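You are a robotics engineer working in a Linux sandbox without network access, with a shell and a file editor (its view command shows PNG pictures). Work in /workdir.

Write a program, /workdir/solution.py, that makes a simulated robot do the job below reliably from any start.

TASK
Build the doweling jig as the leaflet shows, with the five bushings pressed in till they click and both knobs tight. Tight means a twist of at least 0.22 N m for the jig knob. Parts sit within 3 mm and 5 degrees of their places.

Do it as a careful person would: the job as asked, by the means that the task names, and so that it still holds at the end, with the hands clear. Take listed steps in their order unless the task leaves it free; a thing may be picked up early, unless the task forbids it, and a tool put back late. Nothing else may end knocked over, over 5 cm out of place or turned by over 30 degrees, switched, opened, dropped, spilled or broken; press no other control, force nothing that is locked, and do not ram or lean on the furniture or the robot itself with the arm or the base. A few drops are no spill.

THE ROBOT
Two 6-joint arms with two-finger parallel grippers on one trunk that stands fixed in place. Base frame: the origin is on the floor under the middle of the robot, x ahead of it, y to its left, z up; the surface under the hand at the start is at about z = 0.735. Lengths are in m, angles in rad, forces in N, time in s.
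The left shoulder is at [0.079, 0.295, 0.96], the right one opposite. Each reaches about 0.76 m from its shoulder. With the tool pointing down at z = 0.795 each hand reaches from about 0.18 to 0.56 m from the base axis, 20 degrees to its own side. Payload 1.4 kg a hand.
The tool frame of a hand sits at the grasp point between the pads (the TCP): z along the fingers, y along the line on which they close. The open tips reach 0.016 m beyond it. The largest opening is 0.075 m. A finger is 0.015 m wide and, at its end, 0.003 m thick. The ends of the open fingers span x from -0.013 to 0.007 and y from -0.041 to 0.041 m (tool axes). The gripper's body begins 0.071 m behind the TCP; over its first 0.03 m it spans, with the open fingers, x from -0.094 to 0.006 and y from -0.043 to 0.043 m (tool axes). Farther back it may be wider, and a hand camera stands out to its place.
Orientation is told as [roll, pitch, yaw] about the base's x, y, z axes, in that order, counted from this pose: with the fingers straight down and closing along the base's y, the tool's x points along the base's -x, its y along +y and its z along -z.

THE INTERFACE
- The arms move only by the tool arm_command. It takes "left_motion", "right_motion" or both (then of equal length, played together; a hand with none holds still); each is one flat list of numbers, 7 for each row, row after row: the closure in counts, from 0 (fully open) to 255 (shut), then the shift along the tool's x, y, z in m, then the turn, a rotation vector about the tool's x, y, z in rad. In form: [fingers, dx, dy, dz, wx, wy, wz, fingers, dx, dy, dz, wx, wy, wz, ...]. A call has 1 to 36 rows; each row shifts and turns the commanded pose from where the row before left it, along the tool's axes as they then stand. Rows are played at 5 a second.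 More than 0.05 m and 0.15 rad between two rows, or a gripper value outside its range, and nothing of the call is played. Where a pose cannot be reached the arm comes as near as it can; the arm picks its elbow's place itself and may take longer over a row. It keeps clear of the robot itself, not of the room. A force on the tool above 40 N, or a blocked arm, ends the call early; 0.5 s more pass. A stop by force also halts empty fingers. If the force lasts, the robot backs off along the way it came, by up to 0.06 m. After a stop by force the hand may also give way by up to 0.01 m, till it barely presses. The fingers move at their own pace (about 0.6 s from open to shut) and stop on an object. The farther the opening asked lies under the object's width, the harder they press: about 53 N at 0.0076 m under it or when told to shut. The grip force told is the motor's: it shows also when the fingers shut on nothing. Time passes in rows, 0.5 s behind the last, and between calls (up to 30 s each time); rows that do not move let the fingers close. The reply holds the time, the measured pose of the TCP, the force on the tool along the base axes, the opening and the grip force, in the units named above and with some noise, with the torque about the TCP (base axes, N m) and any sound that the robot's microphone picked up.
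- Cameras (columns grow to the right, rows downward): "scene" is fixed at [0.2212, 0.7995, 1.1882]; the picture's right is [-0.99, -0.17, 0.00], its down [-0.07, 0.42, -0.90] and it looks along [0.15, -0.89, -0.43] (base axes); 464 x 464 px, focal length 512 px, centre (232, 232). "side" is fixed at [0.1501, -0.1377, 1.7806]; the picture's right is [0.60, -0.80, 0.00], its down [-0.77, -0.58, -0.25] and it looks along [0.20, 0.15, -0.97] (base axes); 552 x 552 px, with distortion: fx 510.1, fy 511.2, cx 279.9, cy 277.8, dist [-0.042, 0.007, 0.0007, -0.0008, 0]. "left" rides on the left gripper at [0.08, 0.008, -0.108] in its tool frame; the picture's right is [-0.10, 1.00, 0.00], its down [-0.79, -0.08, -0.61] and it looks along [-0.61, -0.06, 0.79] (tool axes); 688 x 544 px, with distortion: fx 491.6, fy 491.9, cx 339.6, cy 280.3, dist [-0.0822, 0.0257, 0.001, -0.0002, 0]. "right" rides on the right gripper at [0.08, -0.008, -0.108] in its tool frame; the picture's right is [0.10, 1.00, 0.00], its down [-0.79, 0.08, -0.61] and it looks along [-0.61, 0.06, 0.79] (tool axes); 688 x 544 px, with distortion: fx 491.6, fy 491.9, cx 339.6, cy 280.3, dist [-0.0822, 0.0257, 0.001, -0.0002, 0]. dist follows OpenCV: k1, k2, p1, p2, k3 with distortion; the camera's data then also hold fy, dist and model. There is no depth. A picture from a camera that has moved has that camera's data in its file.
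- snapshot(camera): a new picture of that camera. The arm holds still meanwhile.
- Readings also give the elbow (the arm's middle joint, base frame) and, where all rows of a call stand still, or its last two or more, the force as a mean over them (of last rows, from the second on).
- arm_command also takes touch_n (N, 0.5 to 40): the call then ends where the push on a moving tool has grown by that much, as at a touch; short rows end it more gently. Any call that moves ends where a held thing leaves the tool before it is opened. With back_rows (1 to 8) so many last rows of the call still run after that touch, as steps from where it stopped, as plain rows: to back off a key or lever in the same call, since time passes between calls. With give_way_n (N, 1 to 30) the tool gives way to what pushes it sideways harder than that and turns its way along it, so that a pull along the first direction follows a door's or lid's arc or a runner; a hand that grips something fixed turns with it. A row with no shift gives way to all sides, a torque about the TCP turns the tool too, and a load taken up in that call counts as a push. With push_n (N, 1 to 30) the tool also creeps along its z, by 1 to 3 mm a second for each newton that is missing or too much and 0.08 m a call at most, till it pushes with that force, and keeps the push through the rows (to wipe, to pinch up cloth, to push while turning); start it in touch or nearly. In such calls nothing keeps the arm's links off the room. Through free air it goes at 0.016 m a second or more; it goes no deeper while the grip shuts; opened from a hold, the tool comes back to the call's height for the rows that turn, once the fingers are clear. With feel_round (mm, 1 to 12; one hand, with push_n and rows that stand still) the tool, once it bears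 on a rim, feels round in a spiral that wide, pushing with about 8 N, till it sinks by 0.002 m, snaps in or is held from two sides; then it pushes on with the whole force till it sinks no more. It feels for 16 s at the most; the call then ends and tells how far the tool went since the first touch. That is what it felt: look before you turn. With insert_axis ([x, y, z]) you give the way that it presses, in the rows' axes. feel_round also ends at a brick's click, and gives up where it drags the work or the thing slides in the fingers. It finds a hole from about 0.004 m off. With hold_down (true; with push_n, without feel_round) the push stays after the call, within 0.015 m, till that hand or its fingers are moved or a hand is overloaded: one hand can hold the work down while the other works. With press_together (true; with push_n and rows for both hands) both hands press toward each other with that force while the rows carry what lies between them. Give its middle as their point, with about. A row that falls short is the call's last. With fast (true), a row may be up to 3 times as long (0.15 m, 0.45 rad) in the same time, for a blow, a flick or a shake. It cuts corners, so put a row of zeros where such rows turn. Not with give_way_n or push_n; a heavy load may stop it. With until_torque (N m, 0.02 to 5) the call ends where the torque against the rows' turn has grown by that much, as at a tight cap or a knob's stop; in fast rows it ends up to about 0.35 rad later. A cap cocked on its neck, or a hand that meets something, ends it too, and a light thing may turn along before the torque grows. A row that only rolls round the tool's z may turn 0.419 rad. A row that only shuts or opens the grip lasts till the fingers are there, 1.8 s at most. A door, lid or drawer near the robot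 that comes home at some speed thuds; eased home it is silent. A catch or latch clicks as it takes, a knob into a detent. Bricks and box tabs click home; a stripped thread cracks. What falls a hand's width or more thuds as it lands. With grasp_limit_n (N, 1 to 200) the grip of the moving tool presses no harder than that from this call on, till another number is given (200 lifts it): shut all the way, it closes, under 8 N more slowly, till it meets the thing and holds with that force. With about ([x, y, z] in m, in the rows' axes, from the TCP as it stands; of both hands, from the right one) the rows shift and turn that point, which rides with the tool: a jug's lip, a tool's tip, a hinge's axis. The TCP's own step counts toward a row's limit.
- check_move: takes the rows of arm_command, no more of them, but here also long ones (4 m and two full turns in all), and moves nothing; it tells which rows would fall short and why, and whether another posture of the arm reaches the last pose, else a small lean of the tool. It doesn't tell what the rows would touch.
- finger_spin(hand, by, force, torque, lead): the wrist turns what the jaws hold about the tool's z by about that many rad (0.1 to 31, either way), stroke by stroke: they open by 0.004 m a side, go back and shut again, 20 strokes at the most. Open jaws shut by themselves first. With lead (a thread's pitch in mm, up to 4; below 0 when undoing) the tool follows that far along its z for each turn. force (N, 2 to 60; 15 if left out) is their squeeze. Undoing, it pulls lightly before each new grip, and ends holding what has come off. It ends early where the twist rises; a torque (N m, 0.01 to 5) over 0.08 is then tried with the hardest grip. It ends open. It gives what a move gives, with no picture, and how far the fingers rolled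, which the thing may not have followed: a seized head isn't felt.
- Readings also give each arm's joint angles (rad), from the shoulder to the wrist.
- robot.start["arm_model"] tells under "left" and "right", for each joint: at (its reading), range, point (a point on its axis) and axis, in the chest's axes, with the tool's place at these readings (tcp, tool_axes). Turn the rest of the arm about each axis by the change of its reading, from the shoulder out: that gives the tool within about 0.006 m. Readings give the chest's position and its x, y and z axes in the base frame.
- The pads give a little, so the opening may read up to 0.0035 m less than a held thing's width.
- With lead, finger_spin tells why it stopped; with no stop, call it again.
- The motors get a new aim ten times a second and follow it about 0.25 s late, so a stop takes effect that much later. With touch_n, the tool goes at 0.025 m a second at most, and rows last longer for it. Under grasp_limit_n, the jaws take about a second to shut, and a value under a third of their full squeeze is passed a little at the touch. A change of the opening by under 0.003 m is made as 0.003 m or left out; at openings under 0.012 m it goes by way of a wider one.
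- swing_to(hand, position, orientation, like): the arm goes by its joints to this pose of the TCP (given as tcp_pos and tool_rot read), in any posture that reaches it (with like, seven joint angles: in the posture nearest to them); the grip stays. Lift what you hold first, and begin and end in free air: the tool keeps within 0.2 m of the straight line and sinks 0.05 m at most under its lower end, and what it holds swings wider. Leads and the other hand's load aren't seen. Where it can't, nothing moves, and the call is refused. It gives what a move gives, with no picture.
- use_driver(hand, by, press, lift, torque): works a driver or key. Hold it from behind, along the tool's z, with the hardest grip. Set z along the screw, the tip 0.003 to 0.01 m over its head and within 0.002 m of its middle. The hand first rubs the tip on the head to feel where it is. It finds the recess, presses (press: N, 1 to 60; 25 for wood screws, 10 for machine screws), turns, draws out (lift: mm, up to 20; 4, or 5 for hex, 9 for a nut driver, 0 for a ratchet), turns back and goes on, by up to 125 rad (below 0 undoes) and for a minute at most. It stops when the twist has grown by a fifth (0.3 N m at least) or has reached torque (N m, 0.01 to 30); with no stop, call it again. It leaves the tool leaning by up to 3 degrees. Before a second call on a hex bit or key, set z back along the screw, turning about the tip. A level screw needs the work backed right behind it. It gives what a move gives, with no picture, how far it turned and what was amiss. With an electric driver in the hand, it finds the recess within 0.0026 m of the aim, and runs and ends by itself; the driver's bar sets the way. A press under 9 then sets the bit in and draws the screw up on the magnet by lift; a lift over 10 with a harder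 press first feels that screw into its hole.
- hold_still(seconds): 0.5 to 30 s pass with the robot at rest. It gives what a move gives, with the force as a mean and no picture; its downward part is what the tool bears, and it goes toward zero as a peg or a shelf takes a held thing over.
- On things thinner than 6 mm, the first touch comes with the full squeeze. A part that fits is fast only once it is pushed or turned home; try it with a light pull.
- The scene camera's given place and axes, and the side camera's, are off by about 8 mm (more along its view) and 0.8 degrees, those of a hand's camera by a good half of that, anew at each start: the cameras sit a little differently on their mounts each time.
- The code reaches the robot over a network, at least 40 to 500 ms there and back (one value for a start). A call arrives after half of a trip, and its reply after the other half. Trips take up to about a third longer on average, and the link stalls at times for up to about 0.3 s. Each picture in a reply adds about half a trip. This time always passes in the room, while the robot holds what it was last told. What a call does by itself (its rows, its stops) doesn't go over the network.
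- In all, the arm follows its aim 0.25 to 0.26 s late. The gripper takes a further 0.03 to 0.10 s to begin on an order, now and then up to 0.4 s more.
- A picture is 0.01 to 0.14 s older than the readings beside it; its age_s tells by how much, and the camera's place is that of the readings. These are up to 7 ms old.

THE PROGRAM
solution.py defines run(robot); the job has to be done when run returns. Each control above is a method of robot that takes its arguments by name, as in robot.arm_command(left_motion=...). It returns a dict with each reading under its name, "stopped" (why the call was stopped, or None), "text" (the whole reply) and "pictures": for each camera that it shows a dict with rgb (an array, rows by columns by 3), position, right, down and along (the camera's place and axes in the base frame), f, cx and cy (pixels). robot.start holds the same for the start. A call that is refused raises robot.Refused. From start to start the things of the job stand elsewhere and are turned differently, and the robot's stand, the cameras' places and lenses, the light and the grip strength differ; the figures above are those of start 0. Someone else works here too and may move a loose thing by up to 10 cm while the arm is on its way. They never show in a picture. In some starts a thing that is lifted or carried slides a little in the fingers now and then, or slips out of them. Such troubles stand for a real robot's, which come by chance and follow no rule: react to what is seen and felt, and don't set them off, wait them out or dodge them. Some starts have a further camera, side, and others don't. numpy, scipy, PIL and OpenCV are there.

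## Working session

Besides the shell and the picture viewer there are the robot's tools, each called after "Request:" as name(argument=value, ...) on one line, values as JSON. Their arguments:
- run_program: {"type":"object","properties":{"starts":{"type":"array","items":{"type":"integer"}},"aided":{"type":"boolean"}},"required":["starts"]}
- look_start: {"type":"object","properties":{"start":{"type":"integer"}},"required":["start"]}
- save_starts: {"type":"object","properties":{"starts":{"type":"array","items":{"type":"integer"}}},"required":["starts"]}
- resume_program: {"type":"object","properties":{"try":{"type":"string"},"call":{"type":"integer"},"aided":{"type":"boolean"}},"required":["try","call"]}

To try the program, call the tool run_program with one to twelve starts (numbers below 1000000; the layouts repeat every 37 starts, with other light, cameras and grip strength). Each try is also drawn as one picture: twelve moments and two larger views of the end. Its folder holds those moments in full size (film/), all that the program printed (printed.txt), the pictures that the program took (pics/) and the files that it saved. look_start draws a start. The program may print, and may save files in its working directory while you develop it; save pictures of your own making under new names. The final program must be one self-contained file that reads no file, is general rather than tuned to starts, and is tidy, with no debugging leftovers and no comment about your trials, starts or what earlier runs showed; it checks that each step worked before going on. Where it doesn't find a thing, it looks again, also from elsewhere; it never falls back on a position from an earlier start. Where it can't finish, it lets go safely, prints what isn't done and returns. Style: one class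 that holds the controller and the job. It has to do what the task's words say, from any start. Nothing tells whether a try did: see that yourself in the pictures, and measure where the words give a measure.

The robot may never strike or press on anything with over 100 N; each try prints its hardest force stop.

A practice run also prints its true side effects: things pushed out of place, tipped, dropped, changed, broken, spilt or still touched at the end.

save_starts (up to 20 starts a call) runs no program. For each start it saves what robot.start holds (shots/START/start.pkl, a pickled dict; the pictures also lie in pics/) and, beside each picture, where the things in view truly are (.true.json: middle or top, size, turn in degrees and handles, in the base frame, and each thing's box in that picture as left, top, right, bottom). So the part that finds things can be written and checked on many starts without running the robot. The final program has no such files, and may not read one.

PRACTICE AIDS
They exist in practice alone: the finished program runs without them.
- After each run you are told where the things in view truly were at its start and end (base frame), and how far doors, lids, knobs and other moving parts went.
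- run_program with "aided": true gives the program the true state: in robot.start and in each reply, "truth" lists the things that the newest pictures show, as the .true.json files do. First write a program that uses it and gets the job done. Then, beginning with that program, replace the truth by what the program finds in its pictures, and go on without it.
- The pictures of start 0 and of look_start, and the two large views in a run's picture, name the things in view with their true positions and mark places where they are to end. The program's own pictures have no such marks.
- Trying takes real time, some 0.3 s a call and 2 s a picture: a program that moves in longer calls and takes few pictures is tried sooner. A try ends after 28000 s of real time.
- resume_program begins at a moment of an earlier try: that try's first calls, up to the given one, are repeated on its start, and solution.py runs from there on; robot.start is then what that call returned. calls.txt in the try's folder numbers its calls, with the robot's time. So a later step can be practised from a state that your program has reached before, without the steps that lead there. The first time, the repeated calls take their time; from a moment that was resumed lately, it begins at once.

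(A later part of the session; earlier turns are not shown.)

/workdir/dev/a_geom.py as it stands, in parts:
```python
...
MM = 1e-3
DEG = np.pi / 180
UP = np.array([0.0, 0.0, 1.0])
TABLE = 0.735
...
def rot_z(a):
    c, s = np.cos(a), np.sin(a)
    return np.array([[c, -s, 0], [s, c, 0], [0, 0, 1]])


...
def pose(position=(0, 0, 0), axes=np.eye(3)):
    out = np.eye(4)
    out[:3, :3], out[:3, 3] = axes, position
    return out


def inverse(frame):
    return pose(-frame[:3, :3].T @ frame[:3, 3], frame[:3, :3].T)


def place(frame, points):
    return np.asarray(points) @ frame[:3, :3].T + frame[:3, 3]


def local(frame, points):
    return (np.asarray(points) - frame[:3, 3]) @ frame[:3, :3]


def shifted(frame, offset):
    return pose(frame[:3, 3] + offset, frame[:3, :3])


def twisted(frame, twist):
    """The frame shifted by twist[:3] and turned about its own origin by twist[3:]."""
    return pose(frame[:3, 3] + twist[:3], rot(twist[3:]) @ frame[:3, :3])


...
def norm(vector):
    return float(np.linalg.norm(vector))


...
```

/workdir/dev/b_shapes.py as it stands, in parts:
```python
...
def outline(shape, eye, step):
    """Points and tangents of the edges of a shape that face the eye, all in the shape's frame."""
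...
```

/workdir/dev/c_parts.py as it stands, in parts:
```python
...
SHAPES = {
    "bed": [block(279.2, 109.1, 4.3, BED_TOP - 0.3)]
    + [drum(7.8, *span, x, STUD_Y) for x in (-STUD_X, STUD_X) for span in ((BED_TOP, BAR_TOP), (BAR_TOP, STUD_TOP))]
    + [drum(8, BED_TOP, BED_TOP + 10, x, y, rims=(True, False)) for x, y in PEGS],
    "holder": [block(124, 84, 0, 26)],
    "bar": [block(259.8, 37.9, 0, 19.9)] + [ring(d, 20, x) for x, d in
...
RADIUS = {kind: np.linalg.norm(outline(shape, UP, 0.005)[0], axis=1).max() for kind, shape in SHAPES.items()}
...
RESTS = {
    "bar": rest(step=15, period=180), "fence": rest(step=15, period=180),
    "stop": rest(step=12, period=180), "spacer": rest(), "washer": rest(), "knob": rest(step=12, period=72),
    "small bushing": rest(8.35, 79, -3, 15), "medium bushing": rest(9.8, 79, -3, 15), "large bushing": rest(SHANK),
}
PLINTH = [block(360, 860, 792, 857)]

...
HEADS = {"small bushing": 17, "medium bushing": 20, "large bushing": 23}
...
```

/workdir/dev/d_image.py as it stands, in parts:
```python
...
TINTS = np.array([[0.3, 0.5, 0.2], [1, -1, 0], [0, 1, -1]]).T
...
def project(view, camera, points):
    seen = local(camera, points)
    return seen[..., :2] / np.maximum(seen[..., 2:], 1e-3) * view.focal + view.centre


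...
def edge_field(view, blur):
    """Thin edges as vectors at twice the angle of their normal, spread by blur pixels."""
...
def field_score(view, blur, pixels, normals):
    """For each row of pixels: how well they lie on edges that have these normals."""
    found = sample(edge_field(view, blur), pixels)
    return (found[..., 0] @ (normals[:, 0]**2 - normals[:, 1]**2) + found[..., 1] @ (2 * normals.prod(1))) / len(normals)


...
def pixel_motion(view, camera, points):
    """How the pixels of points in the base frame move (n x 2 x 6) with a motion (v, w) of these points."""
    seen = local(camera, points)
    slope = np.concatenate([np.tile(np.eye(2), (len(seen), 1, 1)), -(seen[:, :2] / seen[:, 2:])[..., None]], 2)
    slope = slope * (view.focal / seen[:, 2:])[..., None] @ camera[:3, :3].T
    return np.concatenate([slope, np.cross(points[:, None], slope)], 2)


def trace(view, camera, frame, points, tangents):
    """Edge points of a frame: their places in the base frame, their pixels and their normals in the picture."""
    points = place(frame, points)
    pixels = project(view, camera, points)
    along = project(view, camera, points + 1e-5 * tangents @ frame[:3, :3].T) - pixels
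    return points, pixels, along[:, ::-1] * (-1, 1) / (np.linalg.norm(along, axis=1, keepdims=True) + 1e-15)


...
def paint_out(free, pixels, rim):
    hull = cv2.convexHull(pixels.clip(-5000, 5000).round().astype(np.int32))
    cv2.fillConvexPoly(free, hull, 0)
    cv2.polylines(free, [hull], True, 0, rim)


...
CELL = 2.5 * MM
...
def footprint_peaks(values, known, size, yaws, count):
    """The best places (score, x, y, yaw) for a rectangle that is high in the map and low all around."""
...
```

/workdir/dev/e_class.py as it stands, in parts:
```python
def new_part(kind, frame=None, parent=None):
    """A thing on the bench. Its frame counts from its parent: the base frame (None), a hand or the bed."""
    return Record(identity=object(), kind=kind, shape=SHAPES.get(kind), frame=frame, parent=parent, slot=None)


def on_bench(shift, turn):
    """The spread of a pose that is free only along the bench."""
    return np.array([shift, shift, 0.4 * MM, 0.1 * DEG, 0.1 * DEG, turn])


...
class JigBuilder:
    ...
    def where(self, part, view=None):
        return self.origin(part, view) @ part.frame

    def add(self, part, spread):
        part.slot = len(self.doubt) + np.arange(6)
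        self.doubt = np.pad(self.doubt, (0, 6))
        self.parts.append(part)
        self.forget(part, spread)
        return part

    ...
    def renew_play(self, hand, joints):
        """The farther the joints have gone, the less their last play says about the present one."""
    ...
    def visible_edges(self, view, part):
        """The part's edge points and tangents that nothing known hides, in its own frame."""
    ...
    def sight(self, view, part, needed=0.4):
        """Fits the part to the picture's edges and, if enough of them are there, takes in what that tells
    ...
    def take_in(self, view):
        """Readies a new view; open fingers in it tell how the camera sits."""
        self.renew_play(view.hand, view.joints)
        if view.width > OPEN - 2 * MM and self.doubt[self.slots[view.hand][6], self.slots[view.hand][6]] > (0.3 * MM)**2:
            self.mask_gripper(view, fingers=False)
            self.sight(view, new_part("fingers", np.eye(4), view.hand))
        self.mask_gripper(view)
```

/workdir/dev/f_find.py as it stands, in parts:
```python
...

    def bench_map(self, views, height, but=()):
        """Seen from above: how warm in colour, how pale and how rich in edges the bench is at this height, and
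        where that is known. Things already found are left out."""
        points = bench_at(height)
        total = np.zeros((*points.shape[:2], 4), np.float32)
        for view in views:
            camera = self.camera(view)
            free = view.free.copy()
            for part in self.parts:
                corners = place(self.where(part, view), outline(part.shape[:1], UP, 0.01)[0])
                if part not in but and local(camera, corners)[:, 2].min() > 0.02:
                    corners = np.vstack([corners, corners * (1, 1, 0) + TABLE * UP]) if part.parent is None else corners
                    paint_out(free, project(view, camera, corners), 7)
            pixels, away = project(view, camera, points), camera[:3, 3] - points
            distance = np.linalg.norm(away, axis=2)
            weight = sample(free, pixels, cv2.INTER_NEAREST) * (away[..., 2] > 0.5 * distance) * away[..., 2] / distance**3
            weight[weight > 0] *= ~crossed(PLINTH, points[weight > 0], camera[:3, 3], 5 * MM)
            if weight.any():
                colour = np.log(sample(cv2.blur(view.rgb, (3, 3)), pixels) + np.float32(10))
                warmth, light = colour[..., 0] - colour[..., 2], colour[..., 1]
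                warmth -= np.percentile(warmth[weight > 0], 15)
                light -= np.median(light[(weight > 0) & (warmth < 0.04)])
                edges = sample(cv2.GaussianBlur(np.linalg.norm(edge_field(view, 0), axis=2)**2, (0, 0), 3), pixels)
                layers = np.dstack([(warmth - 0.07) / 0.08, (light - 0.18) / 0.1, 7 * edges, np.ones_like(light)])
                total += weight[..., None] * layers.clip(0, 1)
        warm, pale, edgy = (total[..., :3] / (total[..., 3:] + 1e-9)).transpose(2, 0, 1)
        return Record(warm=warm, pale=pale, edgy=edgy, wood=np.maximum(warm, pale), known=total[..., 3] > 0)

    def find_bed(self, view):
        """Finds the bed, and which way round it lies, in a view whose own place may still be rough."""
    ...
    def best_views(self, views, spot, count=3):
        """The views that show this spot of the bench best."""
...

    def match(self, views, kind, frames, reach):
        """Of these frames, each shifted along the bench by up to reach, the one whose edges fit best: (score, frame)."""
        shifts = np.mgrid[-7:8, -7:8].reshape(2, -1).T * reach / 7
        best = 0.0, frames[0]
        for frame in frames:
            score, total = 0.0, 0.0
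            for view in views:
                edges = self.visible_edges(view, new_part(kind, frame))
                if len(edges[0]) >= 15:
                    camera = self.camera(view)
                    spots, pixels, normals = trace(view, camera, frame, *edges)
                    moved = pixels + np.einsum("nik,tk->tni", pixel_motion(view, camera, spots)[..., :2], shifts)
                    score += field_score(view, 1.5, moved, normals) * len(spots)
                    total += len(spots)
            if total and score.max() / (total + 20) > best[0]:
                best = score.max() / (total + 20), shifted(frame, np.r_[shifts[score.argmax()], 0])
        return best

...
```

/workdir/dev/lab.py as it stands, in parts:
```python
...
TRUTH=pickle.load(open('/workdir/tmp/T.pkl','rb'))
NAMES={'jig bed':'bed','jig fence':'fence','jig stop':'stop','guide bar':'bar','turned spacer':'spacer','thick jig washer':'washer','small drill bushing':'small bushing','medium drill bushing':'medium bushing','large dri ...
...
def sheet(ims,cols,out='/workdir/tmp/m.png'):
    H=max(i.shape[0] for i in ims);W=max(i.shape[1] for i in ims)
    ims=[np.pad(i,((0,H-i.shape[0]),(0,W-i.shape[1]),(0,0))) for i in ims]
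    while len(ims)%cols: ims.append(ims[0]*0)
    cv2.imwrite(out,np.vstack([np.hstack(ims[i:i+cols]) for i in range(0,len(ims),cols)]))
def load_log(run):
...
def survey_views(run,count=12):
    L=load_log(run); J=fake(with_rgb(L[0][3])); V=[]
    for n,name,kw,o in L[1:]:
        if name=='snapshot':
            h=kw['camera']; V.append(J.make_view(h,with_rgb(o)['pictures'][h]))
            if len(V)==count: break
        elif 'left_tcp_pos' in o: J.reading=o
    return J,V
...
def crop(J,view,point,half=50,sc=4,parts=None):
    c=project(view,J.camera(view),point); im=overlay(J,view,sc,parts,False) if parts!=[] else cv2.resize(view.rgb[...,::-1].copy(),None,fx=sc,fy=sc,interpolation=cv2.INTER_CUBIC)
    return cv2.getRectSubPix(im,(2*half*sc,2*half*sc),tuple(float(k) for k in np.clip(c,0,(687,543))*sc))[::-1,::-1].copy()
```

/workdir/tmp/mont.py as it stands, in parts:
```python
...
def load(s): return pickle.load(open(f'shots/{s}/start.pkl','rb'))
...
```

```bash
cd /workdir && python3 - <<'E'
exec(open('/workdir/dev/lab.py').read())
a=load_log('014_start14'); b=load_log('015_start14')
print(b[0][3].keys())
print([(t['name'],t['centre'],t['tilt']) for t in b[0][3].get('truth',[]) if 'washer' in t['name']])
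print([(e[0],e[3].get('right_tcp_pos')) for e in a if 212<e[0]<217])
for e in b[1:30]:
    w=[(t['centre'],t['tilt']) for t in e[3].get('truth') or [] if 'washer' in t['name']]
    if w or e[0]<218: print(e[0],e[1],e[3].get('right_tcp_pos'),w)
ims=[cv2.imread(f'/workdir/runs/015_start14/film/{f}.png') for f in('03_247s','04_278s','05_313s')]
sheet([cv2.resize(i[170:270,320:440],(420,350),interpolation=cv2.INTER_CUBIC) for i in ims],3)
E
```

```text
dict_keys(['stopped', 'text', 't', 'left_tcp_pos', 'left_tool_rot', 'left_force', 'left_torque', 'left_gripper_width', 'left_grasp_force', 'left_joint angles', 'left_elbow', 'right_tcp_pos', 'right_tool_rot', 'right_force', 'right_torque', 'right_gripper_width', 'right_grasp_force', 'right_joint angles', 'right_elbow', 'chest position', 'chest axes', 'stops so far', 'taken', 'truth', 'pictures'])
[('thick jig washer', [0.436, -0.03, 0.831], 0), ('thick jig washer', [0.419, -0.245, 0.839], 91)]
[(213, [0.4102, -0.2492, 0.8704]), (214, None), (215, [0.2407, -0.213, 0.8105]), (216, None)]
215 arm_command [0.2407, -0.2131, 0.8101] [([0.436, -0.03, 0.831], 0), ([0.419, -0.245, 0.839], 91)]
216 snapshot None [([0.436, -0.03, 0.831], 0), ([0.419, -0.245, 0.839], 91)]
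217 arm_command [0.2383, -0.2142, 0.7901] [([0.436, -0.03, 0.831], 0), ([0.419, -0.245, 0.839], 91)]
218 arm_command [0.2393, -0.2127, 0.7903] [([0.436, -0.03, 0.831], 0), ([0.419, -0.245, 0.839], 91)]
219 arm_command [0.2443, -0.2102, 0.7732] [([0.436, -0.03, 0.831], 0), ([0.419, -0.245, 0.839], 91)]
220 arm_command [0.2396, -0.2122, 0.7693] [([0.436, -0.03, 0.831], 0), ([0.419, -0.245, 0.839], 91)]
221 arm_command [0.2399, -0.212, 0.7618] [([0.436, -0.03, 0.831], 0), ([0.419, -0.245, 0.839], 91)]
222 arm_command [0.2395, -0.2119, 0.7616] [([0.436, -0.03, 0.831], 0), ([0.419, -0.245, 0.839], 91)]
223 arm_command [0.2369, -0.2131, 0.8111] [([0.436, -0.03, 0.831], 0), ([0.419, -0.245, 0.839], 91)]
224 arm_command [0.437, -0.0303, 0.9019] [([0.436, -0.03, 0.831], 0), ([0.419, -0.245, 0.839], 91)]
225 arm_command [0.4399, -0.0298, 0.8882] [([0.436, -0.03, 0.831], 0), ([0.419, -0.245, 0.839], 91)]
226 snapshot None [([0.436, -0.03, 0.831], 0), ([0.419, -0.245, 0.839], 91)]
227 arm_command [0.4387, -0.0285, 0.8748] [([0.436, -0.03, 0.831], 0), ([0.418, -0.245, 0.839], 91)]
228 arm_command [0.4379, -0.0284, 0.8752] [([0.436, -0.03, 0.831], 1), ([0.418, -0.245, 0.84], 91)]
229 arm_command [0.4378, -0.0287, 0.8753] [([0.436, -0.03, 0.831], 0), ([0.418, -0.244, 0.839], 90)]
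230 arm_command [0.4412, -0.0283, 0.8841] [([0.436, -0.03, 0.831], 0), ([0.418, -0.245, 0.839], 90)]
231 arm_command [0.4393, -0.0307, 0.8802] [([0.436, -0.03, 0.831], 0), ([0.418, -0.245, 0.839], 90)]
232 arm_command [0.4397, -0.0298, 0.8793] [([0.436, -0.03, 0.831], 0), ([0.418, -0.245, 0.839], 90)]
233 arm_command [0.4397, -0.029, 0.8773] [([0.436, -0.03, 0.831], 0), ([0.418, -0.245, 0.839], 90)]
234 arm_command [0.4398, -0.0296, 0.8758] [([0.437, -0.03, 0.831], 0), ([0.419, -0.244, 0.839], 90)]
235 arm_command [0.438, -0.0284, 0.8746] [([0.436, -0.03, 0.831], 1), ([0.418, -0.244, 0.839], 90)]
236 arm_command [0.4386, -0.0289, 0.8743] [([0.436, -0.03, 0.831], 0), ([0.418, -0.244, 0.839], 90)]
237 arm_command [0.4385, -0.0286, 0.8742] [([0.436, -0.03, 0.831], 0), ([0.418, -0.244, 0.839], 90)]
238 arm_command [0.4388, -0.0289, 0.8742] [([0.436, -0.03, 0.831], 0), ([0.419, -0.244, 0.839], 90)]
239 arm_command [0.4386, -0.0289, 0.8743] [([0.436, -0.03, 0.831], 0), ([0.418, -0.244, 0.839], 90)]
240 arm_command [0.4388, -0.0289, 0.8742] [([0.436, -0.03, 0.831], 0), ([0.418, -0.244, 0.839], 90)]
241 arm_command [0.4376, -0.0282, 0.8712] [([0.437, -0.03, 0.831], 0), ([0.419, -0.244, 0.839], 90)]
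242 arm_command [0.4373, -0.0282, 0.8719] [([0.437, -0.03, 0.831], 0), ([0.419, -0.244, 0.839], 90)]
243 arm_command [0.4375, -0.0281, 0.8732] [([0.437, -0.03, 0.831], 0), ([0.419, -0.244, 0.839], 90)]
```

View /workdir/tmp/m.png

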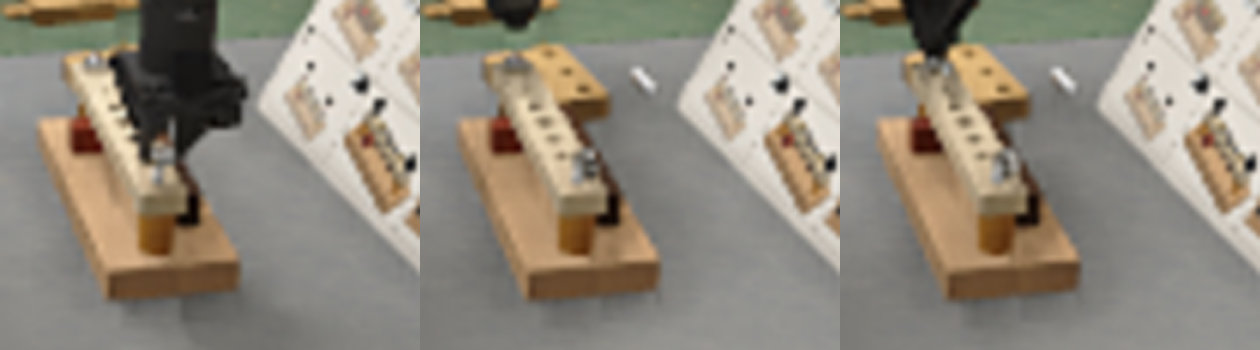

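```bash
cd /workdir
python3 - <<'E'
s=open('dev/f_find.py').read()
a=s.index("            free = view.free.copy()\n"); b=s.index("            pixels, away = project(view, camera, points)")
s=s[:a]+"            free = view.unexplained = self.unexplained(view, but)\n"+s[b:]
s=s.replace("    def bench_map(self",'''    def unexplained(self, view, but=()):
        """The pixels that show neither the gripper nor a known thing."""
        camera, free = self.camera(view), view.free.copy()
        for part in self.parts:
            for solid in part.shape[:1 + 4 * (part is self.bed) + 2 * (part.kind in HEADS)] * (part not in but):
                corners = place(self.where(part, view), np.vstack([outline([solid], eye, 0.01)[0] for eye in (UP, -UP)]))
                if local(camera, corners)[:, 2].min() > 0.02:
                    paint_out(free, project(view, camera, corners), 7)
        return free

    def bench_map(self''')
a=s.index("    def match(self")
s=s[:a]+'''    def match(self, views, kind, frames, reach, together=True):
        """Shifts each frame along the bench, by up to reach, to where its edges fit best: (score, frame), best first."""
        shifts, found = np.mgrid[-7:8, -7:8].reshape(2, -1).T * reach / 7, []
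        for frame in frames:
            scores, total = [np.zeros(len(shifts))], 20
            for view in views:
                edges, camera = self.visible_edges(view, new_part(kind, frame)), self.camera(view)
                if len(edges[0]) >= 15:
                    spots, pixels, normals = trace(view, camera, frame, *edges)
                    moved = pixels + np.einsum("nik,tk->tni", pixel_motion(view, camera, spots)[..., :2], shifts)
                    blur = 3 if reach / 7 * view.focal[0] / norm(camera[:3, 3] - frame[:3, 3]) > 2.4 else 1.5 if together else 1
                    scores.append(field_score(view, blur, moved, normals) * len(spots))
                    total += len(spots)
            score = np.sum(scores, 0)
            found.append(((score.max() if together else np.max(scores, 1).sum()) / total, shifted(frame, np.r_[shifts[score.argmax()], 0])))
        return sorted(found, key=lambda pair: -pair[0])

    def surroundings(self, view, kind, frame):
        """How many stray edges lie just around the thing, for its size, and its colour against the bench there:
        lightness, redness and yellowness, as logs of ratios."""
        camera = self.camera(view)
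        eye, outside = local(frame, camera[:3, 3]), np.ones_like(view.free)
        for solid in SHAPES[kind]:
            if solid.kind != "ring":
                paint_out(outside, project(view, camera, place(frame, outline([solid], eye, 0.002)[0])), 1)
        scale = view.focal[0] / norm(eye)
        x, y, width, height = cv2.boundingRect(1 - outside)
        box = np.s_[max(y - 45, 0):y + height + 45, max(x - 45, 0):x + width + 45]
        out, inward = (cv2.distanceTransform(mask, cv2.DIST_L2, 3) for mask in (outside[box], 1 - outside[box]))
        free, colour = view.unexplained[box] > 0, np.log(view.rgb[box] + 8.0) @ TINTS
        own, ground = colour[free & (inward > 1.5 * MM * scale)], colour[free & (out > 8 * MM * scale) & (out < 45)]
        if min(len(own), len(ground)) < 10:
            return np.full(4, np.nan)
        ground = ground[ground[:, 1] + ground[:, 2] <= np.median(ground[:, 1] + ground[:, 2])]
        stray = np.linalg.norm(edge_field(view, 0)[box][free & (out > 2 + MM * scale) & (out < 9 * MM * scale)], axis=1)
        return np.r_[(stray**2).sum() / max((out == 1).sum(), 1), np.median(own, 0) - np.median(ground, 0)]

    def identify(self, views, kind, frames, reach):
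        """The likeliest place of a thing of this kind that lies about like one of the frames: its score and frame."""
        best = Record(score=-1.0, kind=kind, frame=frames[0])
        coarse = self.match(views, kind, frames, reach)
        for score, frame in coarse[:4]:
            if score > max(0.12, 0.65 * coarse[0][0]):
                turns = np.linspace(-6, 6, 5) * DEG * np.sqrt(min(1, 0.03 / RADIUS[kind])) if len(frames) > 1 else [0]
                score, frame = self.match(views, kind, [twisted(frame, np.r_[np.zeros(5), turn]) for turn in turns], 2.5 * MM, False)[0]
                looks = np.array([self.surroundings(view, kind, frame) for view in views])
                if np.isfinite(looks).any():
                    looks = np.nanmean(looks, 0)
                    low, high = np.reshape(COLOURS[kind], (3, 2)).T
                    off_colour = np.maximum(np.maximum(low - looks[1:], looks[1:] - high), 0) @ (0.4, 1.5, 1.2)
                    total = score - STRAY * looks[0] - off_colour
                    if total > best.score:
                        best = Record(score=total, kind=kind, frame=frame, parts=(score, looks[0], off_colour, looks[1:]))
        return best
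'''
open('dev/f_find.py','w').write(s)
s=open('dev/c_parts.py').read()
s=s.replace("PLINTH = [",'''STRAY = 0.5
# The ranges of each kind's lightness, redness and yellowness against the bench.
COLOURS = {
    "bar": (0.1, 0.7, -0.08, 0.1, -0.05, 0.2), "holder": (0, 0.5, -0.05, 0.25, 0.15, 0.45),
    "fence": (-1.2, -0.25, 0.15, 0.45, 0.1, 0.4), "stop": (-0.9, -0.05, 0.4, 0.8, 0.1, 0.4),
    "spacer": (-0.55, 0.05, 0.17, 0.45, 0.42, 0.9), "washer": (-0.4, 0.7, -0.06, 0.07, -0.06, 0.1),
    "knob": (-1.3, -0.15, -0.05, 0.1, -0.05, 0.13), "small bushing": (-0.8, 0.3, 0.05, 0.33, 0.2, 1.5),
    "medium bushing": (-0.45, 0.6, -0.05, 0.08, -0.05, 0.12), "large bushing": (-1.8, -0.6, -0.08, 0.08, -0.13, 0.06),
}
PLINTH = [''')
open('dev/c_parts.py','w').write(s)
E
cat > tmp/t8.py <<'E'
exec(open('/workdir/dev/lab.py').read())
rows=[]
for s in map(int,sys.argv[2:]):
    t0=time.time(); J,V=survey_views(f'007_start{s}')
    for v in V: J.take_in(v)
    for i in(1,6,3,4,5,0,2,7,8,9,10,11):
        v=V[i]; J.renew_play(v.hand,v.joints); (J.find_bed(v) or print('nobed',i)) if i in(1,6) else J.sight(v,J.bed,0.55)
    T=[t for t in TRUTH[s] if t['name']=='jig bed'][0]; G=J.bed.frame@inverse(pose((*T['centre'][:2],TABLE),rot_z(T['yaw']*DEG)))
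    tr=[(NAMES[t['name']],place(G,t['centre'])) for t in TRUTH[s] if t['name'] in NAMES]
    def label(p):
        d,k,i=min((norm(c[:2]-p[:2]),k,i) for i,(k,c) in enumerate(tr)); return (k if d<0.02 else '-'),d,i
    b=J.bench_map(V,0.012); out=[]
    for kind,size in(('bar',(0.262,0.04)),('holder',(0.126,0.086)),('fence',(0.172,0.026))):
        c=[]
        for sc,x,y,yaw in footprint_peaks(b.wood,b.known,size,np.arange(0,np.pi,4*DEG),4):
            vs=J.best_views(V,np.array([x,y,TABLE+0.02]))
            c.append(J.identify(vs,kind,[pose((x,y,TABLE),rot_z(yaw+a*DEG)) for a in np.arange(-6,6.1,2)],0.011))
        c.sort(key=lambda k:-k.score); p=J.add(new_part(kind,c[0].frame),on_bench(0.003,0.02)); sh=[J.sight(v,p,0.55) for v in V]
        out.append(f'{kind} {c[0].score:.2f}/{c[1].score:.2f} {np.array(c[0].parts[:3])} {label(p.frame[:3,3])[1]/MM:.0f}mm')
    print(s,' | '.join(out),round(time.time()-t0,1))
    b=J.bench_map(V,0.008); pk=footprint_peaks(np.maximum(b.edgy,b.warm),b.known,(0.026,0.026),[0],40)
    for rank,(sc,x,y,_) in enumerate(pk):
        sp=np.array([x,y,TABLE+0.01]); vs=J.best_views(V,sp)
        if not vs: continue
        for kind,fr in RESTS.items():
            r=J.identify(vs,kind,[shifted(f,(x,y,0)) for f in fr],0.011+0.008*(kind in('stop','spacer')))
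            if r.score>-1: rows.append((s,rank,sc,kind,r.score,r.parts,label(place(r.frame,(0,0,-0.003))),r.frame))
    print(len(pk),round(time.time()-t0,1))
pickle.dump(rows,open(sys.argv[1],'wb'))
E
export OMP_NUM_THREADS=1; (python3 tmp/t8.py tmp/d1.pkl 0 1 3 8 13 17 > tmp/o1 2>&1 &  python3 tmp/t8.py tmp/d2.pkl 20 27 29 30 35 36 > tmp/o2 2>&1; wait); cat tmp/o1 tmp/o2
cat > tmp/t9.py <<'E'
exec(open('/workdir/dev/lab.py').read())
R=pickle.load(open('tmp/d1.pkl','rb'))+pickle.load(open('tmp/d2.pkl','rb'))
for kind in RESTS:
    pos={}; neg=[]
    for s,rank,sc,k,score,parts,(lab,d,i),fr in R:
        if k!=kind: continue
        if lab==kind and d<0.007: pos[s,i]=max(pos.get((s,i),(-9,)),(score,*parts[:3],s))
        elif lab!=kind: neg.append((round(score,2),s,lab[:6]))
    if not pos: continue
    P=np.array(sorted(pos.values())); want=sum(NAMES.get(t['name'])==kind for s in {r[0] for r in R} for t in TRUTH[s])
    print(kind,len(P),'/',want,'scores',P[[0,1,2,3,len(P)//2,-1],0],'edge',np.percentile(P[:,1],[0,50]),'stray',np.percentile(P[:,2],[50,100]),'col',P[:,3].max().round(2),'worst',P[:3,4],'\n    neg',[(float(a),b,c) for a,b,c in sorted(neg)[::-1][:5]])
E
python3 tmp/t9.py
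```

```text
Traceback (most recent call last):
  File "/workdir/tmp/t8.py", line 19, in <module>
    out.append(f'{kind} {c[0].score:.2f}/{c[1].score:.2f} {np.array(c[0].parts[:3])} {label(p.frame[:3,3])[1]/MM:.0f}mm')
                                                                    ^^^^^^^^^^
AttributeError: 'types.SimpleNamespace' object has no attribute 'parts'
Traceback (most recent call last):
  File "/workdir/tmp/t8.py", line 19, in <module>
    out.append(f'{kind} {c[0].score:.2f}/{c[1].score:.2f} {np.array(c[0].parts[:3])} {label(p.frame[:3,3])[1]/MM:.0f}mm')
                                                                    ^^^^^^^^^^
AttributeError: 'types.SimpleNamespace' object has no attribute 'parts'Traceback (most recent call last):
  File "/workdir/tmp/t9.py", line 2, in <module>
    R=pickle.load(open('tmp/d1.pkl','rb'))+pickle.load(open('tmp/d2.pkl','rb'))
                  ~~~~^^^^^^^^^^^^^^^^^^^
FileNotFoundError: [Errno 2] No such file or directory: 'tmp/d1.pkl'
```

```bash
cd /workdir && sed -i 's/max((out == 1).sum(), 1)/((out > 0) \& (out < 1.2)).sum()/' dev/f_find.py; export OMP_NUM_THREADS=1; (python3 tmp/t8.py tmp/d1.pkl 0 1 3 8 13 17 > tmp/o1 2>&1 &  python3 tmp/t8.py tmp/d2.pkl 20 27 29 30 35 36 > tmp/o2 2>&1; wait); cat tmp/o1 tmp/o2 | paste - - | sed 's/  */ /g' | cut -c1-190; python3 tmp/t9.py
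```

```text
0 bar 0.56/0.16 [0.69 0.25 0. ] 2mm | holder 0.46/-0.00 [0.73 0.54 0. ] 2mm | fence 0.55/-0.34 [0.7 0.3 0. ] 1mm 10.7	40 58.7
1 bar 0.59/0.28 [0.72 0.25 0. ] 1mm | holder 0.65/-0.01 [0.76 0.21 0. ] 84mm | fence 0.58/-0.15 [0.71 0.26 0. ] 6mm 10.4	40 38.0
nobed 6	3 bar 0.48/0.10 [0.63 0.31 0. ] 7mm | holder 0.59/-0.03 [0.71 0.25 0. ] 78mm | fence 0.58/-0.40 [0.64 0.11 0. ] 7mm 9.9
40 54.4	8 bar 0.56/0.15 [0.67 0.23 0. ] 2mm | holder 0.51/0.03 [0.67 0.32 0. ] 4mm | fence 0.54/-0.26 [0.63 0.19 0. ] 2mm 11.4
40 52.6	13 bar 0.51/0.08 [0.64 0.26 0. ] 5mm | holder 0.57/0.09 [0.71 0.28 0. ] 6mm | fence 0.68/-0.12 [0.76 0.16 0. ] 3mm 8.7
40 60.6	17 bar 0.50/-0.19 [0.62 0.24 0. ] 1mm | holder 0.66/-0.02 [0.79 0.27 0. ] 107mm | fence 0.58/-0.20 [0.71 0.27 0. ] 2mm 8.2
40 52.4	20 bar 0.55/-0.05 [0.63 0.18 0. ] 1mm | holder 0.52/0.04 [0.71 0.37 0. ] 3mm | fence 0.61/-0.42 [0.69 0.16 0. ] 3mm 9.8
40 39.4	27 bar 0.61/0.17 [0.71 0.21 0. ] 2mm | holder 0.65/-0.10 [0.75 0.21 0. ] 69mm | fence 0.67/0.28 [0.75 0.16 0. ] 1mm 8.8
40 41.7	29 bar 0.52/0.19 [0.66 0.28 0. ] 4mm | holder 0.52/-0.13 [0.67 0.3 0. ] 2mm | fence 0.46/-0.12 [0.61 0.3 0. ] 2mm 9.0
40 51.3	30 bar 0.56/-0.09 [0.69 0.26 0. ] 1mm | holder 0.67/0.26 [0.74 0.14 0. ] 112mm | fence 0.68/-0.20 [0.72 0.09 0. ] 4mm 11.8
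40 61.8	35 bar 0.55/0.07 [0.64 0.18 0. ] 3mm | holder 0.60/0.02 [0.72 0.25 0. ] 4mm | fence 0.51/-0.18 [0.65 0.29 0. ] 3mm 10.4
40 46.5	36 bar 0.57/0.09 [0.65 0.17 0. ] 3mm | holder 0.69/-0.01 [0.78 0.16 0. ] 2mm | fence 0.56/-0.22 [0.78 0.45 0. ] 3mm 11.0
40 50.1	
stop 12 / 12 scores [0.44 0.46 0.46 0.47 0.51 0.59] edge [0.53 0.66] stray [0.26 0.43] col 0.0 worst [ 1. 17. 36.] 
    neg [(0.14, 27, '-'), (0.09, 3, '-'), (0.02, 30, '-'), (0.01, 36, '-'), (0.01, 8, '-')]
spacer 19 / 24 scores [0.45 0.46 0.53 0.53 0.59 0.66] edge [0.64 0.75] stray [0.33 0.57] col 0.0 worst [30.  0. 29.] 
    neg [(-0.13, 30, '-'), (-0.15, 29, '-'), (-0.17, 20, '-'), (-0.18, 17, '-'), (-0.24, 27, '-')]
washer 21 / 24 scores [0.33 0.34 0.43 0.47 0.5  0.61] edge [0.51 0.69] stray [0.37 0.6 ] col 0.0 worst [ 0. 29. 17.] 
    neg [(0.16, 1, 'medium'), (0.12, 30, 'medium'), (0.11, 27, 'medium'), (0.1, 13, 'medium'), (0.09, 30, '-')]
knob 19 / 24 scores [-0.02  0.39  0.41  0.42  0.45  0.53] edge [0.26 0.66] stray [0.43 0.56] col 0.0 worst [ 8. 13. 36.] 
    neg [(0.15, 30, '-'), (0.14, 30, 'medium'), (0.14, 1, 'large '), (0.13, 36, 'washer'), (0.13, 3, 'small ')]
small bushing 19 / 24 scores [0.06 0.07 0.12 0.13 0.23 0.4 ] edge [0.24 0.37] stray [0.24 0.48] col 0.0 worst [17. 20.  0.] 
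    neg [(0.13, 29, '-'), (0.12, 13, '-'), (0.12, 8, '-'), (0.11, 36, '-'), (0.11, 1, '-')]
medium bushing 21 / 24 scores [-0.07 -0.04 -0.01  0.01  0.12  0.21] edge [0.2  0.27] stray [0.33 0.62] col 0.0 worst [13. 20. 29.] 
    neg [(0.33, 20, '-'), (0.28, 20, '-'), (0.27, 20, '-'), (0.26, 0, '-'), (0.24, 17, '-')]
large bushing 11 / 12 scores [0.22 0.31 0.32 0.35 0.38 0.51] edge [0.43 0.61] stray [0.38 0.73] col 0.0 worst [17. 35. 29.] 
    neg [(-0.05, 27, 'washer'), (-0.11, 30, 'medium'), (-0.11, 27, 'washer'), (-0.11, 13, 'medium'), (-0.12, 35, '-')]
```

```bash
cd /workdir && sed -i 's/d<0.007/d<0.012/' tmp/t9.py && cat > tmp/t10.py <<'E'
exec(open('/workdir/dev/lab.py').read())
R=pickle.load(open('tmp/d1.pkl','rb'))+pickle.load(open('tmp/d2.pkl','rb'))
P=np.array([t['centre'] for T in (TRUTH.values() if isinstance(TRUTH,dict) else TRUTH) for t in T if t['name'] in NAMES]); print('range',P.min(0),P.max(0))
ims=[]
for s in 20,17,0:
    J,V=survey_views(f'007_start{s}')
    for v in V: J.take_in(v)
    for i in(1,6,3,4,5,0,2,7,8,9,10,11):
        v=V[i]; J.renew_play(v.hand,v.joints); J.find_bed(v) if i in(1,6) else J.sight(v,J.bed,0.55)
    rows=[r for r in R if r[0]==s and r[3] in('medium bushing','small bushing')]
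    pos={}
    for r in sorted(rows,key=lambda r:r[4]):
        if r[6][0]==r[3]: pos[r[6][2]]=r
    neg=sorted([r for r in rows if r[6][0]=='-'],key=lambda r:-r[4])[:3]
    for r in (list(pos.values())+neg+neg)[:7]:
        v=J.best_views(V,r[7][:3,3])[0]; im=crop(J,v,r[7][:3,3],30,3,[new_part(r[3],r[7])]); cv2.putText(im,f'{r[4]:.2f} {r[5][0]:.2f} {r[6][0][:3]}',(2,14),0,0.5,(0,255,255),1); cv2.putText(im,f'{r[7][:2,3]} b{r[2]:.2f}',(2,174),0,0.45,(0,255,255),1); ims.append(im)
sheet(ims,7)
E
python3 tmp/t10.py; python3 tmp/t9.py | grep -v neg | cut -c1-60
```

```text
range [ 0.18 -0.6   0.74] [0.72 0.32 0.79]
stop 12 / 12 scores [0.44 0.46 0.46 0.47 0.51 0.59] edge [0.
spacer 24 / 24 scores [0.45 0.46 0.46 0.53 0.59 0.68] edge [
washer 22 / 24 scores [0.33 0.34 0.43 0.47 0.51 0.61] edge [
knob 21 / 24 scores [-0.02  0.21  0.39  0.41  0.45  0.59] ed
small bushing 22 / 24 scores [-0.07  0.06  0.07  0.12  0.26 
medium bushing 24 / 24 scores [-0.07 -0.04 -0.01  0.01  0.12
large bushing 12 / 12 scores [0.22 0.29 0.31 0.32 0.38 0.51]
```

View /workdir/tmp/m.png

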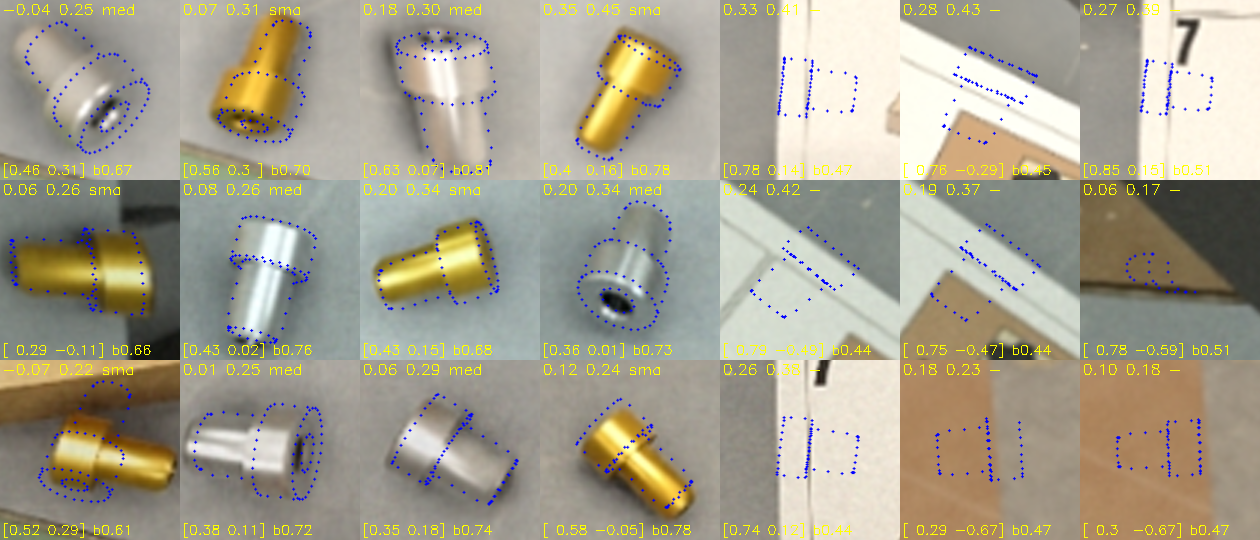

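```bash
cd /workdir && python3 - <<'E'
s=open('dev/f_find.py').read()
a=s.index("    def surroundings(self"); b=s.index("        camera = self.camera(view)\n        eye, outside")
s=s[:a]+'''    def surroundings(self, view, kind, frame):
        """How many stray edges lie just around the thing, how much better it stands out from the bench than its
        border does, and its colour against the bench: lightness, redness and yellowness, as logs of ratios."""
'''+s[b:]
a=s.index("        free, colour = view.unexplained[box]"); b=s.index("    def identify(self")
s=s[:a]+'''        free, colour = view.unexplained[box] > 0, np.log(cv2.blur(view.rgb[box], (3, 3)) + 8.0) @ TINTS
        own, border = free & (inward > 0.8 * MM * scale), free & (out > 1.5 + MM * scale) & (out < 9 * MM * scale)
        ground = colour[free & (out > 8 * MM * scale) & (out < 45)]
        if min(own.sum(), border.sum(), len(ground)) < 10:
            return np.full(5, np.nan)
        colour -= np.median(ground[ground[:, 1] + ground[:, 2] <= np.median(ground[:, 1] + ground[:, 2])], 0)
        odd = np.minimum(np.linalg.norm(colour / (0.35, 0.15, 0.2), axis=2), 1)
        stray = (np.linalg.norm(edge_field(view, 0)[box][border], axis=1)**4).sum() / ((out > 0) & (out < 1.2)).sum()
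        return np.r_[stray, odd[own].mean() - odd[border].mean(), np.median(colour[own], 0)]

'''+s[b:]
s=s.replace("low - looks[1:], looks[1:] - high","low - looks[2:], looks[2:] - high").replace("total = score - STRAY * looks[0] - off_colour","total = score - 0.4 * looks[0] + 0.4 * looks[1] - off_colour").replace("parts=(score, looks[0], off_colour, looks[1:])","parts=(score, looks[0], off_colour, looks[1:])")
open('dev/f_find.py','w').write(s)
s=open('dev/c_parts.py').read(); s=s.replace("STRAY = 0.5\n",""); open('dev/c_parts.py','w').write(s)
s=open('tmp/t8.py').read()
s=s.replace("        if not vs: continue\n","        if not vs or x>0.75 or y<-0.63 or y>0.36: continue\n"); open('tmp/t8.py','w').write(s)
s=open('tmp/t9.py').read()
s=s.replace("(score,*parts[:3],s))","(score,*parts[:3],s,parts[3][0]))").replace("'worst',P[:3,4],","'fill',np.percentile(P[:,5],[0,50]),'worst',P[:3,4],")
s+='''    for s in {r[0] for r in R}:
        for i,t in enumerate([t for t in TRUTH[s] if t['name'] in NAMES]):
            if NAMES[t['name']]==kind and pos.get((s,i),(-9,))[0]<0.1: print('     miss',s,t['centre'][:2],end='')
    print()
'''
open('tmp/t9.py','w').write(s)
E
export OMP_NUM_THREADS=1; (python3 tmp/t8.py tmp/d1.pkl 0 1 3 8 13 17 > tmp/o1 2>&1 &  python3 tmp/t8.py tmp/d2.pkl 20 27 29 30 35 36 > tmp/o2 2>&1; wait); tail -2 tmp/o1; python3 tmp/t9.py | sed 's/  */ /g'; python3 - <<'E'
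exec(open('/workdir/dev/lab.py').read())
out=[]
for s in range(37):
    b=[t for t in TRUTH[s] if t['name']=='jig bed'][0]
    for t in TRUTH[s]:
        if t['name'] not in NAMES and t['centre'][2]>0.8 and abs(t['centre'][1]+0.14)<0.3: out.append((s,t['name'][:14],np.array(t['centre'])-(*b['centre'][:2],0),t['size'],t['yaw'],t['tilt'],b['yaw']))
print(len(out))
for o in out[::4]: print(*o)
E
```

```text
17 bar 0.69/0.06 [0.62 0.29 0.  ] 1mm | holder 1.02/0.20 [0.79 0.09 0.  ] 107mm | fence 0.96/-0.02 [0.71 0.09 0.  ] 2mm 9.7
40 43.2
stop 12 / 12 scores [0.74 0.74 0.77 0.78 0.81 0.93] edge [0.53 0.66] stray [0.16 0.37] col 0.0 fill [0.47 0.59] worst [17. 1. 36.] 
 neg [(0.39, 3, '-'), (0.35, 27, '-'), (0.22, 30, '-'), (0.09, 30, '-'), (0.03, 30, 'spacer')]

spacer 24 / 24 scores [0.71 0.73 0.75 0.8 0.94 1.03] edge [0.64 0.75] stray [0.17 0.44] col 0.03 fill [0.32 0.69] worst [8. 3. 0.] 
 neg [(0.04, 30, '-'), (-0.01, 0, 'stop'), (-0.02, 27, 'stop'), (-0.05, 27, '-'), (-0.05, 20, 'stop')]

washer 22 / 24 scores [0.53 0.66 0.7 0.71 0.8 0.91] edge [0.51 0.69] stray [0.18 0.37] col 0.0 fill [0.24 0.47] worst [29. 35. 27.] 
 neg [(0.4, 1, 'medium'), (0.39, 20, 'large '), (0.36, 30, '-'), (0.35, 30, 'medium'), (0.31, 30, 'medium')]
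 miss 8 [0.397, -0.475] miss 17 [0.403, -0.545]
knob 21 / 24 scores [0.26 0.53 0.66 0.66 0.75 0.91] edge [0.26 0.66] stray [0.29 0.47] col 0.0 fill [0.35 0.53] worst [ 8. 3. 13.] 
 neg [(0.38, 1, 'large '), (0.36, 35, 'large '), (0.36, 27, 'small '), (0.34, 13, 'small '), (0.34, 8, 'large ')]
 miss 35 [0.351, -0.43] miss 20 [0.467, -0.254] miss 27 [0.466, -0.596]
small bushing 22 / 24 scores [-0. 0.33 0.38 0.44 0.59 0.72] edge [0.24 0.36] stray [0.18 0.83] col 0.0 fill [0.23 0.71] worst [ 8. 17. 20.] 
 neg [(0.23, 27, '-'), (0.21, 29, '-'), (0.18, 13, '-'), (0.18, 8, '-'), (0.17, 30, '-')]
 miss 0 [0.525, 0.294] miss 35 [0.581, -0.192] miss 8 [0.421, 0.215]
medium bushing 24 / 24 scores [0.15 0.16 0.2 0.22 0.34 0.52] edge [0.17 0.27] stray [0.23 0.53] col 0.0 fill [0.2 0.36] worst [13. 20. 35.] 
 neg [(0.38, 1, '-'), (0.38, 0, '-'), (0.34, 35, '-'), (0.32, 30, '-'), (0.29, 35, '-')]

large bushing 12 / 12 scores [0.59 0.64 0.67 0.69 0.77 0.89] edge [0.41 0.6 ] stray [0.23 0.53] col 0.0 fill [0.53 0.7 ] worst [17. 3. 35.] 
 neg [(0.19, 35, '-'), (0.16, 36, 'washer'), (0.15, 30, 'washer'), (0.13, 30, 'medium'), (0.13, 27, 'washer')]

0
```

```bash
cd /workdir && python3 - <<'E'
exec(open('/workdir/dev/lab.py').read())
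import collections
print(collections.Counter(t['name'] for s in range(37) for t in TRUTH[s] if t['name'] not in NAMES).most_common(12))
ims=[]
for s in 0,3,13,17,20,27,30,36:
    J,V=survey_views(f'007_start{s}')
    for v in V: J.take_in(v)
    for i in(1,6,3,4,5,0,2,7,8,9,10,11):
        v=V[i]; J.renew_play(v.hand,v.joints); J.find_bed(v) if i in(1,6) else J.sight(v,J.bed,0.55)
    b=J.bench_map(V,0.0); im=(np.dstack([b.pale,b.edgy*0.6+0.25*b.known,b.warm])*255).astype(np.uint8)
    for t in TRUTH[s]:
        if t['name'] in NAMES: cv2.circle(im,(int((t['centre'][1]+.74)/CELL),int((t['centre'][0]-.11)/CELL)),9,(255,255,255),1)
    im=cv2.resize(im[::-1,::-1],None,fx=0.85,fy=0.85,interpolation=cv2.INTER_AREA); cv2.putText(im,str(s),(2,14),0,0.5,(0,255,255),1); ims.append(im)
sheet(ims,3)
E
```

```text
[('raised panel', 6), ('knob stile', 6)]
```

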